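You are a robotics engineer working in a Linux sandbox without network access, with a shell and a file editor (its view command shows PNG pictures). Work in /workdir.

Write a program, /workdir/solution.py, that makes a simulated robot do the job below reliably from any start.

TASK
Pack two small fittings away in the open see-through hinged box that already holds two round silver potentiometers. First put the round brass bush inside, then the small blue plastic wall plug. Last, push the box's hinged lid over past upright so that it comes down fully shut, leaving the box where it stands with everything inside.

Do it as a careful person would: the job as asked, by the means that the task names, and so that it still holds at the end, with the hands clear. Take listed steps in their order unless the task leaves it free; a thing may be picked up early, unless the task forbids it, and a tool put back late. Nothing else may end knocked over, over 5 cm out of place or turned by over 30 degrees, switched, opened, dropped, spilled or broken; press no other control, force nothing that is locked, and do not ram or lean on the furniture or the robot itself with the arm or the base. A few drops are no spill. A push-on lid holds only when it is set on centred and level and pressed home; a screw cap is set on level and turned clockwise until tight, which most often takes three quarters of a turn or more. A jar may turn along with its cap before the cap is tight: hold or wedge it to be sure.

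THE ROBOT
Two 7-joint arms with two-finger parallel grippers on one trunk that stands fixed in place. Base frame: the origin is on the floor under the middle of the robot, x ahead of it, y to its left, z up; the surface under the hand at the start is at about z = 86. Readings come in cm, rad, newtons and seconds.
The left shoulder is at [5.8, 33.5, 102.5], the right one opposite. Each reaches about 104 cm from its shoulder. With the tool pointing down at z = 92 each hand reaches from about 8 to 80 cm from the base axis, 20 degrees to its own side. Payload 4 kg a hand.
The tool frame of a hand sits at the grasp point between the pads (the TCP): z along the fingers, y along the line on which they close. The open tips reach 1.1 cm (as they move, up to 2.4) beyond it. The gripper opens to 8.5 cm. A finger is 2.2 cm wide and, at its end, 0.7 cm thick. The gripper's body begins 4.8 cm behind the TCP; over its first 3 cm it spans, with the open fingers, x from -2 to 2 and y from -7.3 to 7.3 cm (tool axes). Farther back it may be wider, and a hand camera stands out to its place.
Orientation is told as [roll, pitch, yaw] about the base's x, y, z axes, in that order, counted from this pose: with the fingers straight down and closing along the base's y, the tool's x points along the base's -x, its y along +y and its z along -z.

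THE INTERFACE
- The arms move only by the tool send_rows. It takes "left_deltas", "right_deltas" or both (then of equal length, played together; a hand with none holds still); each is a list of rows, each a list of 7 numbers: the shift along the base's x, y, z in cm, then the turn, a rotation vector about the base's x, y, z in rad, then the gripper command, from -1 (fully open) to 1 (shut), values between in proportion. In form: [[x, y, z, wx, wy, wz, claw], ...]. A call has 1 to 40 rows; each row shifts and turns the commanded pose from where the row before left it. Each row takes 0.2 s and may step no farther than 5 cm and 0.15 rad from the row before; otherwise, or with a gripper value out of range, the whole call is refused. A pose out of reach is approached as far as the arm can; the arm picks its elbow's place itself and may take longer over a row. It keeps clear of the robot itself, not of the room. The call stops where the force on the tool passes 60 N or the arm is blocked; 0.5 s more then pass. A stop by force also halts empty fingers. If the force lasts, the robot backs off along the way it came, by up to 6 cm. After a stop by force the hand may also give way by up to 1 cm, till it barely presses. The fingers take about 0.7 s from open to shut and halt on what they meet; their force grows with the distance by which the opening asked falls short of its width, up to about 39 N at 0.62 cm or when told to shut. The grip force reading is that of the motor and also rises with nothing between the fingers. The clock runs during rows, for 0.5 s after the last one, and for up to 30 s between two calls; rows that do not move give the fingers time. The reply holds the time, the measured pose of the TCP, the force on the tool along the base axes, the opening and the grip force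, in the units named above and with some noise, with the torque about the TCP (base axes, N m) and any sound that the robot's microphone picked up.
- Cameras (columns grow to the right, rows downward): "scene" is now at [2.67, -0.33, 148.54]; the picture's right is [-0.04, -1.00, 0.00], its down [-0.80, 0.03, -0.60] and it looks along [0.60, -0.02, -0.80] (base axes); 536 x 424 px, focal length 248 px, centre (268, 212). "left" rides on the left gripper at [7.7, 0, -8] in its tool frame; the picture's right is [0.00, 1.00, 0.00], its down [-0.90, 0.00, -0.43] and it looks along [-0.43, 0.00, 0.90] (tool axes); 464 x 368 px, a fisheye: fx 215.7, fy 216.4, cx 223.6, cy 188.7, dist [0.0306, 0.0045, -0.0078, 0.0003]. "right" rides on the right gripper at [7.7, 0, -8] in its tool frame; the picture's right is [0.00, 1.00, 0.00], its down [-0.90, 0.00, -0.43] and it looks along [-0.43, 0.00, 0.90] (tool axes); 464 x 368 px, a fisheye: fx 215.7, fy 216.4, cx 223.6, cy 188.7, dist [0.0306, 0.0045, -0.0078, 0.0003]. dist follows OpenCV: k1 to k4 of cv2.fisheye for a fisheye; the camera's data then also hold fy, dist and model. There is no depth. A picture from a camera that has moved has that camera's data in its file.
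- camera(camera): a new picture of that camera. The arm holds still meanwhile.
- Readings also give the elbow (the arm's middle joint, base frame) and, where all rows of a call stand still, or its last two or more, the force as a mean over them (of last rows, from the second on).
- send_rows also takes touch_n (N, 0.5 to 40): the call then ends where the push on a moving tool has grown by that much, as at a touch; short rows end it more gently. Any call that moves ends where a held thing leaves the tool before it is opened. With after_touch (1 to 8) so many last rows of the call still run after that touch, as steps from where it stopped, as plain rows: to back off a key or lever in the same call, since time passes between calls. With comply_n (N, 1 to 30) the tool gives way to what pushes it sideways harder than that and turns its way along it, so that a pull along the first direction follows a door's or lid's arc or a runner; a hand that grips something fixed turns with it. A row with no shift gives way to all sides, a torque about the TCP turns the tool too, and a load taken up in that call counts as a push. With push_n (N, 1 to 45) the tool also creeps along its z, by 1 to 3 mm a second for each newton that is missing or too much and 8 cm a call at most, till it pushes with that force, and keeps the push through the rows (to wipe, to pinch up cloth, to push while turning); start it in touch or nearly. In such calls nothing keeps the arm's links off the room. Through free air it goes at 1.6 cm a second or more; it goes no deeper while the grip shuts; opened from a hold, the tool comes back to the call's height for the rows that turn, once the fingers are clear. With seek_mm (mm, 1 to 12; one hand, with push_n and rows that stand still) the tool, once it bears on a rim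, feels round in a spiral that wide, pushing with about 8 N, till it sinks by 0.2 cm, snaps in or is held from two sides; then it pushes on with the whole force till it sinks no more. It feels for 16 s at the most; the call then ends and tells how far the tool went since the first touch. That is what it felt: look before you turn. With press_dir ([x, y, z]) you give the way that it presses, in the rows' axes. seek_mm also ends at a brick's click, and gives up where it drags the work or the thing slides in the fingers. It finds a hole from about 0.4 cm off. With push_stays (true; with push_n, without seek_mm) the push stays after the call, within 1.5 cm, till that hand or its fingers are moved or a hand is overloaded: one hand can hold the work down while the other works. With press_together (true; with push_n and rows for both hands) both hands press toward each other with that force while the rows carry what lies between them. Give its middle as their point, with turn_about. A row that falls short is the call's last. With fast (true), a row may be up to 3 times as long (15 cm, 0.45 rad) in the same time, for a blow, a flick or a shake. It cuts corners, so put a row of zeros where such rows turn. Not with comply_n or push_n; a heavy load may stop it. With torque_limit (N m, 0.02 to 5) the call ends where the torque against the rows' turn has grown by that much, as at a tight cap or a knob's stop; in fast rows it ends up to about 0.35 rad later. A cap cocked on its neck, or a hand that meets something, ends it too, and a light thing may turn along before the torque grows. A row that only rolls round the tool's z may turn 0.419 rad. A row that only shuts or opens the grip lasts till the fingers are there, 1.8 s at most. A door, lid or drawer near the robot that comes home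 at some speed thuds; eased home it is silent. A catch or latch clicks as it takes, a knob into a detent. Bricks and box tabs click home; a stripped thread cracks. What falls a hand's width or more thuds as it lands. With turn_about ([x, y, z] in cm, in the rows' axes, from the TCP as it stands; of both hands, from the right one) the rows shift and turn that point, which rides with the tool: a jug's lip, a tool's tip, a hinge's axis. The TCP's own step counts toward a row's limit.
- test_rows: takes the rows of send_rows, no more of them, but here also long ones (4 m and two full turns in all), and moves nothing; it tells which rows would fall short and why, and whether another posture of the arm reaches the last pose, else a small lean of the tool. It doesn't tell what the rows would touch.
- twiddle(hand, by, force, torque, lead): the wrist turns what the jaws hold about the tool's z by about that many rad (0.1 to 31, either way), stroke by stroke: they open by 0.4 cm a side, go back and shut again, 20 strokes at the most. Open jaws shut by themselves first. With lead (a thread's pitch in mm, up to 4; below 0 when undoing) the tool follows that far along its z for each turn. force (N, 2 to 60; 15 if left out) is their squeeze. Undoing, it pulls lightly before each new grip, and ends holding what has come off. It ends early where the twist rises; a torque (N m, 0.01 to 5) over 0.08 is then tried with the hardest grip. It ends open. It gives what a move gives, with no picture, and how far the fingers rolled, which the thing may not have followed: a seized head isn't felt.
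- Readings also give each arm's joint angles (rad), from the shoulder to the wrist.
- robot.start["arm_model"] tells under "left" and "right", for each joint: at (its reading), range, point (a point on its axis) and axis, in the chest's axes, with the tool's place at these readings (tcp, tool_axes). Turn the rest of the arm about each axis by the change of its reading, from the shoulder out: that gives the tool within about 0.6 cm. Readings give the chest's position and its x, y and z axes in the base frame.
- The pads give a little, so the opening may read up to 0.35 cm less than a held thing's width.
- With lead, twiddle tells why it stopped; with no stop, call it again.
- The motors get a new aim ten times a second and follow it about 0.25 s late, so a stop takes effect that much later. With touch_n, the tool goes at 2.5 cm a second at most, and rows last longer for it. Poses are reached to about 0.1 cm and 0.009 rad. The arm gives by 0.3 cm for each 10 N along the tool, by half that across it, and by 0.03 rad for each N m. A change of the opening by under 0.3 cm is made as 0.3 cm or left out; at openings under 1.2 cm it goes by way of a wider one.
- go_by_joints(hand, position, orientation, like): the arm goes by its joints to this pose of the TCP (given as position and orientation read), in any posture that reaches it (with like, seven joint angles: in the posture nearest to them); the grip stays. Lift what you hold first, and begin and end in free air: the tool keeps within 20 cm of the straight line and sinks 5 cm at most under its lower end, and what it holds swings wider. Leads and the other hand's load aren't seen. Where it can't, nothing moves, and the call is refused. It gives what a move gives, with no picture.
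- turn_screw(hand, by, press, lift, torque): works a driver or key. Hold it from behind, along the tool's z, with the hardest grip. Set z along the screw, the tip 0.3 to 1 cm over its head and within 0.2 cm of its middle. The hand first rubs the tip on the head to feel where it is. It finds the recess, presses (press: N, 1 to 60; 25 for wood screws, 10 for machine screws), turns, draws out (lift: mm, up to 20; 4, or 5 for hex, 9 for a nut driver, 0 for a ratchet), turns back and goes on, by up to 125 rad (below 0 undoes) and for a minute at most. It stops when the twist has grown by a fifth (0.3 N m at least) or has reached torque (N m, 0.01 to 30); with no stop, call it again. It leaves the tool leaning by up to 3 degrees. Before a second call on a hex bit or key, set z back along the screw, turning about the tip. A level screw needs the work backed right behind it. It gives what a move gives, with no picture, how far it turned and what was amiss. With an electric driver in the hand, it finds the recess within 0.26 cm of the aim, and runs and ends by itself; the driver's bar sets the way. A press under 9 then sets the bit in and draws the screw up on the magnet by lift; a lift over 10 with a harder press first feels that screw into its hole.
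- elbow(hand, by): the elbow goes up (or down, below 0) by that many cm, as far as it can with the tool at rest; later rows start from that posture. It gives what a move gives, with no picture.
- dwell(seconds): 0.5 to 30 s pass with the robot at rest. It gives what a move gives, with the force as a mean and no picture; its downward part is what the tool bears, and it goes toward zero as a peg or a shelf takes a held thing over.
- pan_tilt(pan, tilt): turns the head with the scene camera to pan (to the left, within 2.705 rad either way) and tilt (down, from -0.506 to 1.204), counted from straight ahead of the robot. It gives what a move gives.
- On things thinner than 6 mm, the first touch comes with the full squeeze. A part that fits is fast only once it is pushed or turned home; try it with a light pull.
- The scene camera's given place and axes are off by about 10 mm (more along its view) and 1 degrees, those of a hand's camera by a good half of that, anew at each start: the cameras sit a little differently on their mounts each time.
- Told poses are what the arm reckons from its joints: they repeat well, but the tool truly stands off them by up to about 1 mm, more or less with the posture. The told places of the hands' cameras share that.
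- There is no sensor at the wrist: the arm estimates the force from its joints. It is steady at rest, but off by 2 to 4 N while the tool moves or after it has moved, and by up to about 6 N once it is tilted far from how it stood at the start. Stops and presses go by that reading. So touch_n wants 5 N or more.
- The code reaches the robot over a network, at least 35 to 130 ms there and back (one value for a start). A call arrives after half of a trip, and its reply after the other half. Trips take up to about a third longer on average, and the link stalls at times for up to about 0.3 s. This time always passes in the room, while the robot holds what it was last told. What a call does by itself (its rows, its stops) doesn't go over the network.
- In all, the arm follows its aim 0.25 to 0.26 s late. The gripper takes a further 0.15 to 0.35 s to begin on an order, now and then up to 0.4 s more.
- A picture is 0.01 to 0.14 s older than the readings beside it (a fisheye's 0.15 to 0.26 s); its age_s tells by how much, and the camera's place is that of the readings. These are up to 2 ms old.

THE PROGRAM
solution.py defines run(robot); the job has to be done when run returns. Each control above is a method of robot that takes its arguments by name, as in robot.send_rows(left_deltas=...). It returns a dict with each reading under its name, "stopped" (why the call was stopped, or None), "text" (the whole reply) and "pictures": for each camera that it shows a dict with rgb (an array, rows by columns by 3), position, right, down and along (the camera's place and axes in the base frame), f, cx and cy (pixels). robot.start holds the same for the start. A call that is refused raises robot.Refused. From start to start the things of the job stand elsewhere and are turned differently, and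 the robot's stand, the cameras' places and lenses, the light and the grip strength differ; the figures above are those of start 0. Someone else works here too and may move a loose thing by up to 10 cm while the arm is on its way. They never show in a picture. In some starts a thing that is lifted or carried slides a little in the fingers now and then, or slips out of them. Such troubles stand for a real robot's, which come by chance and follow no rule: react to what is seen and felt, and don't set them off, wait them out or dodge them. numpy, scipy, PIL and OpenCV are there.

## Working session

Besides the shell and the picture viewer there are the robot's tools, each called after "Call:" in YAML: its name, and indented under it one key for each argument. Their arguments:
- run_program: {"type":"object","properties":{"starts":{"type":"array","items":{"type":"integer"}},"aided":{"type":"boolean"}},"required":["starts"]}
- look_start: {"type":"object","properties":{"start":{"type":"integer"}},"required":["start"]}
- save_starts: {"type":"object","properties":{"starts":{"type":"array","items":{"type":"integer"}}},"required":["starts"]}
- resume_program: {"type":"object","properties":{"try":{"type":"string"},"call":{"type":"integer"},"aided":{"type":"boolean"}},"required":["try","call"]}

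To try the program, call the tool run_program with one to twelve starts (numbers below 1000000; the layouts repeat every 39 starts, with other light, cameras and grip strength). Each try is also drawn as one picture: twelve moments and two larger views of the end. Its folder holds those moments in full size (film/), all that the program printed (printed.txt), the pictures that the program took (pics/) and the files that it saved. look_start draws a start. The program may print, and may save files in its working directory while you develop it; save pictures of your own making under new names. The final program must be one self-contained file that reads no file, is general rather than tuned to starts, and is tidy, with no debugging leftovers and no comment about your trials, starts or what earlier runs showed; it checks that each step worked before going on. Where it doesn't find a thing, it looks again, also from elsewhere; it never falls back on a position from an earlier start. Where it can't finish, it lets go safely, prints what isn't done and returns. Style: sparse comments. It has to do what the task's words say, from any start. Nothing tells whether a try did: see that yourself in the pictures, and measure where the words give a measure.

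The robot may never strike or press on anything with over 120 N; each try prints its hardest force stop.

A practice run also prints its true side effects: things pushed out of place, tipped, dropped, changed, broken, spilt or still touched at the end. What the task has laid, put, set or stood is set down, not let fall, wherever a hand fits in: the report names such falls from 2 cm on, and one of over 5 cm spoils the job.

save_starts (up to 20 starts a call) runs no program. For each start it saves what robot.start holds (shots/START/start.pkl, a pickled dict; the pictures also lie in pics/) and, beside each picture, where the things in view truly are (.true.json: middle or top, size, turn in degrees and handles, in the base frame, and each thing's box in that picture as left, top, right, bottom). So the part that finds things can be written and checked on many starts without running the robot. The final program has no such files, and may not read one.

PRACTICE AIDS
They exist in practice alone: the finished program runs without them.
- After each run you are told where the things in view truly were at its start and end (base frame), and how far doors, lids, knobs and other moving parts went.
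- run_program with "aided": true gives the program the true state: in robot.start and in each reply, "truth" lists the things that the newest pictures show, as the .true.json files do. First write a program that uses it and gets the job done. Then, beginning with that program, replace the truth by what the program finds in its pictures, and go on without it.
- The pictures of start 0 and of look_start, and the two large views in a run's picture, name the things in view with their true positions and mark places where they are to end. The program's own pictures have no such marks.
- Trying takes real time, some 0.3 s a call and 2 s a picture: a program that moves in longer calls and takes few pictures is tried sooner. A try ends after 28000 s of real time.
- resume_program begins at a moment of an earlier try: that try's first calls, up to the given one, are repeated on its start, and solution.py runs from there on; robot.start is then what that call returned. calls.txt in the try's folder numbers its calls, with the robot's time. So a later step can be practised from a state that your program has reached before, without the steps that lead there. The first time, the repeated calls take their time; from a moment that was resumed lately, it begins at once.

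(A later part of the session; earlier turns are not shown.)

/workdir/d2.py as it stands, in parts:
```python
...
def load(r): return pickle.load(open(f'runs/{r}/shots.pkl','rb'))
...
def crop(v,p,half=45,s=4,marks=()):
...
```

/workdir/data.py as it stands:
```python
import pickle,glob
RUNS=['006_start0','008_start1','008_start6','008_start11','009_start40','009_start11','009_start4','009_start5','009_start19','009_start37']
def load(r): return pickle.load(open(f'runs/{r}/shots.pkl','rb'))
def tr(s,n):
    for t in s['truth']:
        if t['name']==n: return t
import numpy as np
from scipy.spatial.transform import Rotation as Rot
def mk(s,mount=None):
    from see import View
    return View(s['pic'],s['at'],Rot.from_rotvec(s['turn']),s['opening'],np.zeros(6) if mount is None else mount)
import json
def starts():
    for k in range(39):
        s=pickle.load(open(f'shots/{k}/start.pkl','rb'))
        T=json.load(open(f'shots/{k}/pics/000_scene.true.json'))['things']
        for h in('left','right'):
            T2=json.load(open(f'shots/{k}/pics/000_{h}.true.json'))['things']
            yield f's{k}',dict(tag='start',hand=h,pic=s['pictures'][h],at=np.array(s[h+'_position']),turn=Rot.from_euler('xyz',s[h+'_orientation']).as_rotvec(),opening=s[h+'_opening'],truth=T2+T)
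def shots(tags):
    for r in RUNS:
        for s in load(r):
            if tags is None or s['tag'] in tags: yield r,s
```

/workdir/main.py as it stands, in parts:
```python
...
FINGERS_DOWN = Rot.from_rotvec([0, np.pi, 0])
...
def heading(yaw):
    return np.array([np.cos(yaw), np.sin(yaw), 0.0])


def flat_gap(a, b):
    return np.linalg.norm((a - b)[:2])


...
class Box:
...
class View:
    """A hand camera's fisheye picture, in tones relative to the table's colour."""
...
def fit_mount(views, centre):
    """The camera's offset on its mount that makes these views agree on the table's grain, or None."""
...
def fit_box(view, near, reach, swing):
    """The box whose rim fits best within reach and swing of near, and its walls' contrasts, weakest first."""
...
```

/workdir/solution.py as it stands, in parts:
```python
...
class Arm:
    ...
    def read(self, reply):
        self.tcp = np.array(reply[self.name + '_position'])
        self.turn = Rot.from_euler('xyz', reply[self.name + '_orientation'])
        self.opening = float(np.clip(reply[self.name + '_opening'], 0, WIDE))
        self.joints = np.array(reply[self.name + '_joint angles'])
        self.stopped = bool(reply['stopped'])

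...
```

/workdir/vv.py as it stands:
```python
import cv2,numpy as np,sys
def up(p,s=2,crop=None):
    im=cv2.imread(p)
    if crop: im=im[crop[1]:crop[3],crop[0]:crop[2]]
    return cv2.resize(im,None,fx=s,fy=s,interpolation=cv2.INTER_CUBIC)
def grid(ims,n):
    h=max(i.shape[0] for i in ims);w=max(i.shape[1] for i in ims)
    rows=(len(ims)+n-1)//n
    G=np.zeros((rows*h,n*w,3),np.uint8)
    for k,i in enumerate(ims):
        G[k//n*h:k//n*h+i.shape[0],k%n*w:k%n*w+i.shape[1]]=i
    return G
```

View /workdir/runs/023_start213938/film.png

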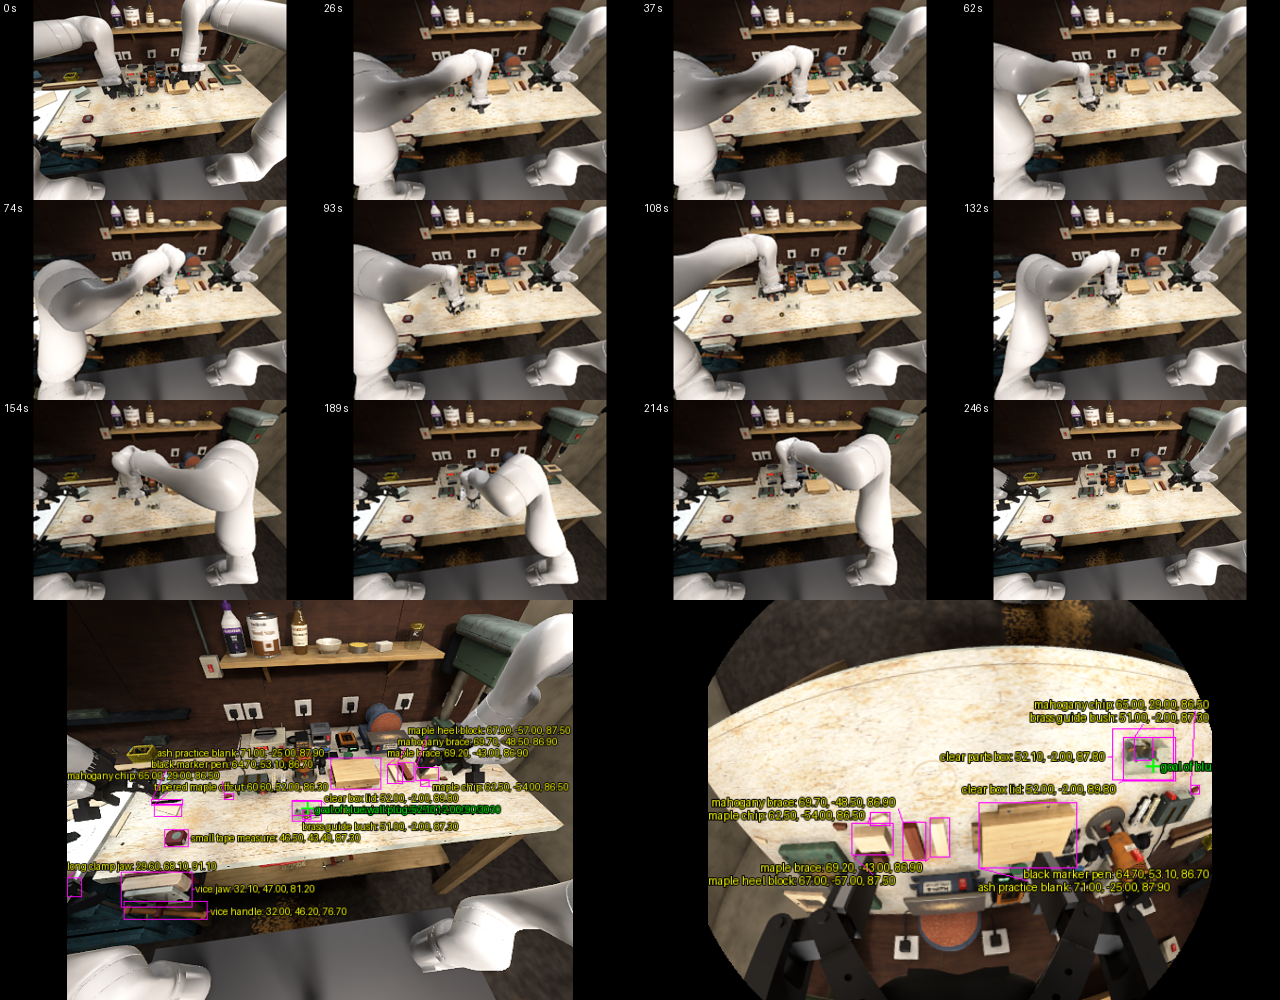

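```bash
cd /workdir && cat runs/023_start255352/pics/$(ls runs/023_start255352/pics | sed -n 11p) | head -c 700; echo; cat > e17.py <<'EOF'
from d2 import *
import json,sys,os
from PIL import Image
def view(p,mount=np.zeros(6)):
    j=json.load(open(p[:-4]+'.json')); pic={k:(np.array(v) if isinstance(v,list) else v) for k,v in j.items()}
    pic['rgb']=np.array(Image.open(p).convert('RGB'))
    A=np.array([[0,1,0],[-.9015,0,-.4327],[-.4327,0,.9015]]); B=np.array([pic[k] for k in('right','down','along')])
    tool=Rot.from_matrix(B.T@A)
    return M.View(pic,pic['position']-tool.apply(M.CAMERA),tool*M.FINGERS_DOWN.inv(),8.5,mount)
if __name__=='__main__':
  ims=[]
  for a in sys.argv[1:]:
    r,x,y=a.split(':'); c=np.array([float(x),float(y),86.])
    P=[p for p in sorted(glob.glob(f'runs/{r}/pics/*.png')) if not os.path.basename(p).startswith('000')]
    mounts={}
    for k,p in enumerate(P):
        v=view(p); h=p.split('_')[-1][:-4]
        if k>=2 and abs(v.axes[0,0])>.9 and M.flat_gap(v.origin,c)<4 and v.origin[2]>105:
            V=[view(q) for q in P[k-2:k+1]]
            m=M.fit_mount(V,c-6*M.heading(0)) if mounts.get(h) is None else mounts[h]; mounts[h]=m
            v=view(p,np.zeros(6) if m is None else m)
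            b,w=M.fit_box(v,M.Box(c,0),11,np.pi/2); print(r,os.path.basename(p),v.origin,'mount',m is not None,b.foot,round(b.yaw,2),w)
            if w[0]<.42: ims.append(crop(v,c+3*M.UP,75,2))
  if ims:
    while len(ims)%4: ims.append(ims[0]*0)
    cv2.imwrite('v/a.png',np.vstack([np.hstack(ims[i:i+4]) for i in range(0,len(ims),4)]))
EOF
python e17.py 023_start255352:52:13 023_start800821:52:-7
```

```text
{"position": [37.79, 6.06, 107.03], "right": [0.0045, 1.0, 0.0022], "down": [0.7339, -0.0048, 0.6793], "along": [0.6793, -0.0014, -0.7339], "f": 215.7, "cx": 223.6, "cy": 188.7, "fy": 216.4, "dist": [0.0306, 0.0045, -0.0078, 0.0003], "model": "fisheye", "age_s": 0.206}
023_start255352 027_left.png [ 50.74  13.79 107.74] mount True [52.   12.85 86.  ] 0.0 [0.28 0.59 0.64 0.64]
023_start255352 035_left.png [ 51.79  12.67 108.76] mount True [52.05 12.85 86.  ] 0.0 [0.63 0.7  0.76 0.83]
023_start255352 065_left.png [ 51.99  12.56 107.79] mount True [52.05 12.8  86.  ] 0.0 [0.65 0.69 0.71 0.85]
023_start255352 094_left.png [ 52.01  12.53 107.77] mount True [52.15 12.9  86.  ] -0.01 [0.37 0.6  0.64 0.8 ]
023_start255352 101_left.png [ 52.18  12.54 108.74] mount True [52.15 12.9  86.  ] -0.01 [0.4  0.59 0.62 0.78]
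023_start255352 116_left.png [ 52.11  12.61 107.76] mount True [52.15 12.85 86.  ] -0.01 [0.44 0.7  0.72 0.83]
023_start800821 027_left.png [ 51.04  -5.39 107.16] mount True [51.9 -7.  86. ] 0.0 [0.74 0.76 0.77 0.86]
023_start800821 060_right.png [ 52.41  -6.92 109.01] mount True [52.  -7.1 86. ] 0.0 [0.76 0.8  0.8  0.85]
023_start800821 094_right.png [ 52.47  -6.99 108.91] mount True [52.05 -7.1  86.  ] 0.0 [0.73 0.75 0.76 0.85]
023_start800821 109_right.png [ 52.51  -6.96 108.87] mount True [52.1 -7.1 86. ] 0.01 [0.29 0.73 0.8  0.81]
023_start800821 116_right.png [ 52.64  -7.   109.86] mount True [52.1 -7.1 86. ] 0.01 [0.29 0.76 0.81 0.82]
023_start800821 123_right.png [ 52.62  -7.09 110.88] mount True [52.1  -7.15 86.  ] 0.01 [0.29 0.72 0.8  0.81]
```

```bash
cd /workdir && cmp solution.py main_v3.py && echo same && wc -l solution.py && grep -nE "truth|open\(|imwrite|pickle|start [0-9]" solution.py; python -c "import ast;ast.parse(open('solution.py').read());print('ok')"; grep -n '#' solution.py
```

```text
same
939 solution.py
ok
18:BUSH_RINGS = [(1.7, -0.9), (1.7, 0.27), (1.2, 0.9)]  # radius and place along the axis: flange, then barrel
27:# Places of a hand's camera (x, y to the hand's own side, z): out of the way, and for searching the bench.
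37:# ---------------------------------------------------------------- geometry
118:# ---------------------------------------------------------------- pictures
424:# ---------------------------------------------------------------- moving
543:# ---------------------------------------------------------------- the job
754:        # Each new attempt looks from another side, in case glare hid the bush.
794:        # The barrel is gripped just above the flange; the tips sink a little as they close.
811:        # It goes to the front wall between the potentiometers, which leaves room behind it for the plug.
818:            # Round the wide flange the fingers come to rest on the potentiometers.
877:        # The hand leans away from the open lid and reaches in behind the bush, or lays the plug on it.
911:            # The fingers' side bears on the lid's edge at first, their end on its top later.
```

```bash
cd /workdir && ls -d */ | head -50; sed -n 1,330p solution.py
```

```text
pics/
runs/
shots/
start0/
v/
"""Packs the brass bush, then the blue wall plug, into the clear hinged box and shuts its lid.

Lengths are in cm and angles in rad. The box's own frame has u toward the hinge, v along it
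and h above the table.
"""
import itertools

import cv2
import numpy as np
from scipy.optimize import least_squares
from scipy.spatial.transform import Rotation as Rot

UP = np.array([0.0, 0.0, 1.0])
TABLE_ABOUT = 86.0

BOX_HALF, WALL, RIM, FLOOR = (3.1, 5.25), 0.3, 3.6, 0.4
HINGE, LID_LONG, LID_OPEN, LID_TOP = 3.7, 6.6, np.radians(120), 3.96
BUSH_RINGS = [(1.7, -0.9), (1.7, 0.27), (1.2, 0.9)]  # radius and place along the axis: flange, then barrel
PLUG_THICK = 0.44

FINGERS_DOWN = Rot.from_rotvec([0, np.pi, 0])
CAMERA = np.array([7.7, 0.0, -8.0])
WIDE, FINGER_HALF = 8.5, 1.1
TIP_TO_WRIST, WRIST_REACH = 33.35, 71.7
EASY_JOINTS = [-0.2, 0.3, -0.6, 1.35, 0.15, 1.55, 2.6]
SAFE_HEIGHT = 12.0
# Places of a hand's camera (x, y to the hand's own side, z): out of the way, and for searching the bench.
PARKED = (32, 38, 118)
LOOKOUTS = [(35, 25, 118), (40, 6, 113), (30, 42, 118), (24, 10, 116), (48, 24, 120)]
ATTEMPTS = 14


class Trouble(Exception):
    pass


# ---------------------------------------------------------------- geometry

def heading(yaw):
    return np.array([np.cos(yaw), np.sin(yaw), 0.0])


def flat_gap(a, b):
    return np.linalg.norm((a - b)[:2])


def lattice(centre, half, step, yaw=0.0):
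    """Points of a level square; the first index runs along the heading."""
    n = round(half / step)
    ticks = step * np.arange(-n, n + 1)
    return centre + ticks[:, None, None] * heading(yaw) + ticks[None, :, None] * heading(yaw + np.pi / 2)


def posture(yaw, lean=0.0, toward=0.0):
    """The tool turned by yaw, then leant so that the fingers point a little along the heading toward."""
    return Rot.from_rotvec(lean * heading(toward - np.pi / 2)) * Rot.from_rotvec(yaw * UP)


def tip_len(width):
    """How far the finger tips reach beyond the TCP at this opening."""
    return np.sqrt(5.75 ** 2 - (width / 2 - 0.57) ** 2) - 3.31


def hand_sections(width):
    """Rows of z, inner y, outer y and half x that bound either half of the gripper, in the tool frame."""
    inner, tip = width / 2, tip_len(width)
    return np.array([(-9, 0, 8, 3.6), (-6.5, 0, 7.4, 2.2), (tip - 4.5, inner - 1, inner + 3.2, 1.8),
                     (tip - 3.7, inner, inner + 1.8, 1.2), (tip, inner, inner + 0.7, FINGER_HALF)])


def hand_cloud(tip, turn, width):
    """Points that fill the gripper and its camera."""
    sections = hand_sections(width)
    points = [CAMERA + offset for offset in itertools.product((-4, -2, 0, 2), (-2.2, 0, 2.2), (-3, -1, 1))]
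    for z in np.linspace(-9, tip_len(width), 24):
        inner, outer, half = (np.interp(z, sections[:, 0], sections[:, k]) for k in (1, 2, 3))
        points += [(x, side * y, z) for x in np.linspace(-half, half, 4)
                   for y in np.linspace(inner, outer, 5) for side in (-1, 1)]
    return tip + (turn * FINGERS_DOWN).apply(np.array(points) - tip_len(width) * UP)


class Box:
    def __init__(self, foot, yaw):
        self.foot, self.yaw = foot, yaw
        self.axes = np.array([heading(yaw), heading(yaw + np.pi / 2), UP])

    def point(self, u, v, h):
        return self.foot + np.array([u, v, h]) @ self.axes

    def local(self, points):
        return (points - self.foot) @ self.axes.T

    def on_lid(self, radius, angle):
        return self.point(BOX_HALF[0] - radius * np.cos(angle), 0, HINGE + radius * np.sin(angle))

    def round_front(self, point):
        """A place on the way from this point to the front of the box."""
        return self.point(-6.5, np.clip(self.local(point)[1], -9, 9), 0)

    def surrounds(self, point):
        return (np.abs(self.local(point)[:2]) - 0.05 < BOX_HALF).all()

    def distance(self, points):
        """From the nearest of these points to the box or its open lid."""
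        u, v, h = self.local(points).T
        beside = np.abs(v) - BOX_HALF[1]
        on_lid = ((BOX_HALF[0] - u) + 1j * (h - HINGE)) * np.exp(-1j * LID_OPEN)
        body = [np.abs(u) - BOX_HALF[0], beside, h - RIM]
        lid = [np.abs(on_lid.real - LID_LONG / 2) - LID_LONG / 2, beside, np.abs(on_lid.imag) - WALL]
        return np.linalg.norm(np.maximum([body, lid], 0), axis=1).min()

    def clearance(self, tip, turn, width):
        """The room left when the hand comes straight down to this pose."""
        cloud = hand_cloud(tip, turn, width)
        return self.distance(np.concatenate([cloud + h * UP for h in range(10)]))


# ---------------------------------------------------------------- pictures

def lookup(image, pixels):
    return cv2.remap(image, pixels.astype(np.float32), None, cv2.INTER_LINEAR)


class View:
    """A hand camera's fisheye picture, in tones relative to the table's colour."""

    def __init__(self, pic, tcp, turn, opening, mount):
        self.pic = pic
        self.focal = np.array([pic['f'], pic['fy']])
        self.middle = np.array([pic['cx'], pic['cy']])
        self.set_mount(mount)
        self.clear = self.unhidden(tcp, turn * FINGERS_DOWN, opening)
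        rgb = pic['rgb'].astype(np.float32) + 4
        level = rgb.mean(2)
        bright = (self.clear > 0) & (level >= 0.6 * np.percentile(level[self.clear > 0], 90))
        self.tone = rgb / np.median(rgb[bright], axis=0)
        self.grey, self.blue = self.tone.mean(2), self.tone[..., 2].copy()

    def set_mount(self, mount):
        told = np.array([self.pic[axis] for axis in ('right', 'down', 'along')])
        self.origin = self.pic['position'] + mount[:3] @ told
        self.axes = Rot.from_rotvec(mount[3:]).as_matrix().T @ told

    def bend(self, angle):
        return angle * np.polyval([*self.pic['dist'][::-1], 1.0], angle ** 2)

    def pixels(self, points):
        q = (points - self.origin) @ self.axes.T
        r = np.hypot(q[..., 0], q[..., 1]) + 1e-9
        angle = np.minimum(np.arctan2(r, q[..., 2]), 1.5)
        return self.middle + self.focal * q[..., :2] * (self.bend(angle) / r)[..., None]

    def on_level(self, pixels, z):
        p = (pixels - self.middle) / self.focal
        angle = r = np.linalg.norm(p, axis=1, keepdims=True) + 1e-9
        for _ in range(5):
            angle = angle + r - self.bend(angle)
        rays = np.hstack([p * np.sin(angle) / r, np.cos(angle)]) @ self.axes
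        return self.origin + rays * (z - self.origin[2]) / rays[:, 2:]

    def sample(self, image, points):
        return lookup(image, self.pixels(points))

    def shows(self, points):
        return self.sample(self.clear, points) > 0.99

    def unhidden(self, tcp, tool, opening):
        """1 where the picture shows the room, 0 on the gripper and outside the lens' circle."""
        mask = np.zeros(self.pic['rgb'].shape[:2], np.uint8)
        cv2.circle(mask, tuple(map(int, self.middle)), int(1.08 * self.focal[0]), 1, -1)
        sections = hand_sections(opening)
        for side, k in itertools.product((-1, 1), range(len(sections) - 1)):
            corners = [(x, side * y, z) for z, inner, outer, half in sections[k:k + 2]
                       for y in (inner, outer) for x in (-half, half)]
            outline = np.round(self.pixels(tcp + tool.apply(corners))).astype(np.int32)
            cv2.fillConvexPoly(mask, cv2.convexHull(outline), 0)
        return cv2.erode(mask, np.ones((7, 7), np.uint8), borderValue=0).astype(np.float32)


class Plan:
    """A view redrawn from straight above at one level, with the table's shading evened out."""
    STEP = 0.15

    def __init__(self, view, z):
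        ahead = view.axes[2, :2] * (view.origin[2] - z)
        self.points = lattice(np.array([*(view.origin[:2] + ahead), z]), 36, self.STEP)
        self.seen = view.shows(self.points)
        tone = view.sample(view.tone, self.points) + 1e-3
        self.bare = self.seen & (tone[..., 1] > 0.55) & (np.abs(np.log(tone[..., 0] / tone[..., 2])) < 0.35)
        shade = (self.blur(tone * self.bare[..., None], 3) + 0.02) / (self.blur(self.bare, 3) + 0.02)[..., None]
        self.red, self.green, self.blue = np.moveaxis(tone / shade, 2, 0)

    def blur(self, image, sigma):
        return cv2.GaussianBlur(image.astype(np.float32), (0, 0), sigma / self.STEP)

    def ring(self, image, inner, outer):
        """The mean over a ring, or a disc, round every point."""
        n = int(outer / self.STEP)
        r = self.STEP * np.hypot(*np.mgrid[-n:n + 1, -n:n + 1])
        kernel = ((r >= inner) & (r <= outer)).astype(np.float32)
        return cv2.filter2D(image.astype(np.float32), -1, kernel / kernel.sum(), borderType=cv2.BORDER_CONSTANT)

    def peaks(self, score, least, apart):
        size = 2 * int(apart / self.STEP) + 1
        tops = np.argwhere((score > least) & (score >= cv2.dilate(score, np.ones((size, size)))))
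        return sorted(map(tuple, tops), key=lambda at: -score[at])


def table_matches(first, second, centre, reach):
    """Pairs of pixels at which two views show the same bit of the table's grain."""
    step, half = 0.1, 18
    grid = lattice(centre, 22, step)
    grains, usable = [], []
    for view in (first, second):
        blue = view.sample(view.blue, grid)
        grains.append(cv2.GaussianBlur(blue, (0, 0), 1) / (cv2.GaussianBlur(blue, (0, 0), 10) + 0.03))
        good = view.shows(grid) & (view.sample(view.grey, grid) > 0.5)
        usable.append(cv2.blur(good.astype(np.float32), (2 * half + 1, 2 * half + 1)) > 0.995)
    pairs, edge = [], half + reach
    for i, j in itertools.product(range(edge, len(grid) - edge, 20), repeat=2):
        if not (usable[0][i, j] and usable[1][i, j]):
            continue
        fit = cv2.matchTemplate(grains[1][i - edge:i + edge + 1, j - edge:j + edge + 1],
                                grains[0][i - half:i + half + 1, j - half:j + half + 1], cv2.TM_CCOEFF_NORMED)
        m, n = np.unravel_index(fit.argmax(), fit.shape)
        if fit[m, n] > 0.7 and 0 < min(m, n) and max(m, n) < 2 * reach:
            fine = [0.5 * (a - c) / min(a - 2 * b + c, -1e-9) for a, b, c in (fit[m - 1:m + 2, n], fit[m, n - 1:n + 2])]
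            shift = step * np.array([m - reach + fine[0], n - reach + fine[1], 0])
            pairs.append([first.pixels(grid[i, j]), second.pixels(grid[i, j] + shift)])
    return np.array(pairs).reshape(-1, 2, 2)


def fit_mount(views, centre):
    """The camera's offset on its mount that makes these views agree on the table's grain, or None."""
    def misfit(offset):
        for view in views:
            view.set_mount(offset)
        gaps = [(a.on_level(p[:, 0], centre[2]) - b.on_level(p[:, 1], centre[2]))[:, :2] for a, b, p in links]
        return np.concatenate([np.concatenate(gaps).ravel() / 0.04, offset[:3] / 0.5, offset[3:] / 0.01])

    mount = np.zeros(6)
    for reach in (20, 4):
        links = [(a, b, table_matches(a, b, centre, reach)) for a, b in itertools.combinations(views, 2)]
        mount = least_squares(misfit, mount, loss='soft_l1', x_scale=[1, 1, 1, 0.02, 0.02, 0.02]).x
        spread = np.median(np.abs(misfit(mount)))
    return mount if spread < 2 and min(len(p) for _, _, p in links) >= 10 else None


def brass_blobs(plan):
    """How much each place looks like the middle of a lone brass disc."""
    brass = np.clip((0.82 - plan.blue / plan.green) / 0.15, 0, 1)
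    brass *= plan.seen & (plan.blue < 0.6) & (plan.red < 1.6 * plan.green)
    blob = plan.ring(brass, 0, 1.6) - 2 * plan.ring(brass, 2.5, 3.3)
    return blob * np.minimum(plan.ring(plan.bare, 2.5, 5) / 0.5, 1)


def box_sightings(view, table):
    """(score, place) wherever two grey knobs with orange lugs stand with nothing but the bush near them."""
    plan = Plan(view, table + 1.4)
    plan.seen &= plan.ring(brass_blobs(plan) > 0.35, 0, 1.8) < 0.001
    dark = np.where(plan.seen, np.clip(1 - plan.green, 0, 0.5), 0)
    knob = plan.ring(dark, 0, 1.2) - plan.ring(dark, 1.8, 2.8)
    lug = cv2.dilate(plan.blur(np.log(plan.red / plan.green) * plan.seen, 0.2), np.ones((21, 21)))
    foreign = plan.seen & ((plan.green < 0.35) | (plan.blue < 0.75 * plan.green))
    clutter = plan.ring(plan.seen & (plan.blue < 0.65), 6.5, 9) + 2 * plan.ring(foreign, 0, 6.5)
    shown = plan.ring(plan.seen, 0, 7)
    found = []
    for a, b in itertools.combinations(plan.peaks(knob, 0.08, 1.5), 2):
        middle = (a[0] + b[0]) // 2, (a[1] + b[1]) // 2
        if 4 < flat_gap(plan.points[a], plan.points[b]) < 8.5 and shown[middle] > 0.75:
            apart = min(knob[a], knob[b]) - max(knob[middle], 0)
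            score = min(apart / 0.16, 1) * min((lug[a] + lug[b]) / 0.35, 1) * np.exp(-8 * clutter[middle])
            found.append((score, plan.points[middle] - 1.4 * UP))
    return found


def rim_contrast(view, centre, yaw, reach, step):
    """For boxes standing round centre: how clearly the darker band of each wall ends at its rim."""
    grid = lattice(centre + RIM * UP, reach + 6, step, yaw)
    grey = cv2.GaussianBlur(view.sample(view.grey, grid), (0, 0), 0.6)
    seen = view.shows(grid)
    gap, n, walls = max(1, round(0.1 / step)), round(reach / step), []
    inner = (slice(len(grid) // 2 - n, len(grid) // 2 + n + 1),) * 2
    for axis in (0, 1):
        more, less = np.roll(grey, -gap, axis), np.roll(grey, gap, axis)
        rise = np.tanh((more - less) / (0.1 * (more + less) + 1e-3))
        rise *= np.roll(seen, gap, axis) & np.roll(seen, -gap, axis)
        length = 2 * round((BOX_HALF[1 - axis] - 0.5) / step) + 1
        line = cv2.blur(rise, (1, length) if axis else (length, 1))
        camera = (view.origin - grid[inner]) @ heading(yaw + axis * np.pi / 2)
        for side in (-1, 1):
            outer_edge = np.roll(line, -side * round(BOX_HALF[axis] / step), axis)[inner]
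            inner_edge = np.roll(line, -side * round((BOX_HALF[axis] - WALL) / step), axis)[inner]
            walls.append(side * np.where(side * camera < BOX_HALF[axis], outer_edge, -inner_edge))
    return np.array(walls), grid[inner] - RIM * UP


def fit_box(view, near, reach, swing):
    """The box whose rim fits best within reach and swing of near, and its walls' contrasts, weakest first."""
    foot, yaw = near.foot, near.yaw
    for step, turn in ((0.15, 0.05), (0.05, 0.0125)):
        fits = []
        for angle in yaw + turn * np.arange(-round(swing / turn), round(swing / turn) + 1):
            walls, places = rim_contrast(view, foot, angle, reach, step)
            total = np.tanh(1.5 * walls).sum(0)
            i, j = np.unravel_index(total.argmax(), total.shape)
            fits.append((total[i, j], places[i, j], angle, walls[:, i, j]))
        _, foot, yaw, walls = max(fits, key=lambda fit: fit[0])
        reach, swing = 0.3, 0.05
    return Box(foot, yaw), np.sort(walls)


def lid_tint(view, box):
    """How much greener the table looks through the place of this box's open lid than beside it, if that shows."""
    spine = np.array([box.on_lid(r, LID_OPEN) for r in np.linspace(1.5, 6, 30)])
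    inset = np.tile(np.r_[np.linspace(0.3, 2, 12), -np.linspace(0.3, 2, 12)], 2)
    points = spine[:, None] + (np.repeat([-1, 1], 24) * (BOX_HALF[1] - inset))[:, None] * box.axes[1]
    unclipped = view.sample(view.pic['rgb'], points).max(2) < 248
    good = view.shows(points) & unclipped & (view.sample(view.grey, points) > 0.6)
    through = np.broadcast_to(inset > 0, good.shape)[good]
    if min(through.sum(), (~through).sum()) < 200:
        return np.nan
    red, green, blue = np.log(view.sample(view.tone, points)[good]).T
    return np.linalg.lstsq(np.c_[through, green - blue, np.ones(len(red))], green - red, rcond=None)[0][0]


def bush_middle(axis):
    """From the table up to the bush's middle, whether it lies flat or stands on its edge."""
    return (0.9 if axis[2] else 1.7) * UP
```

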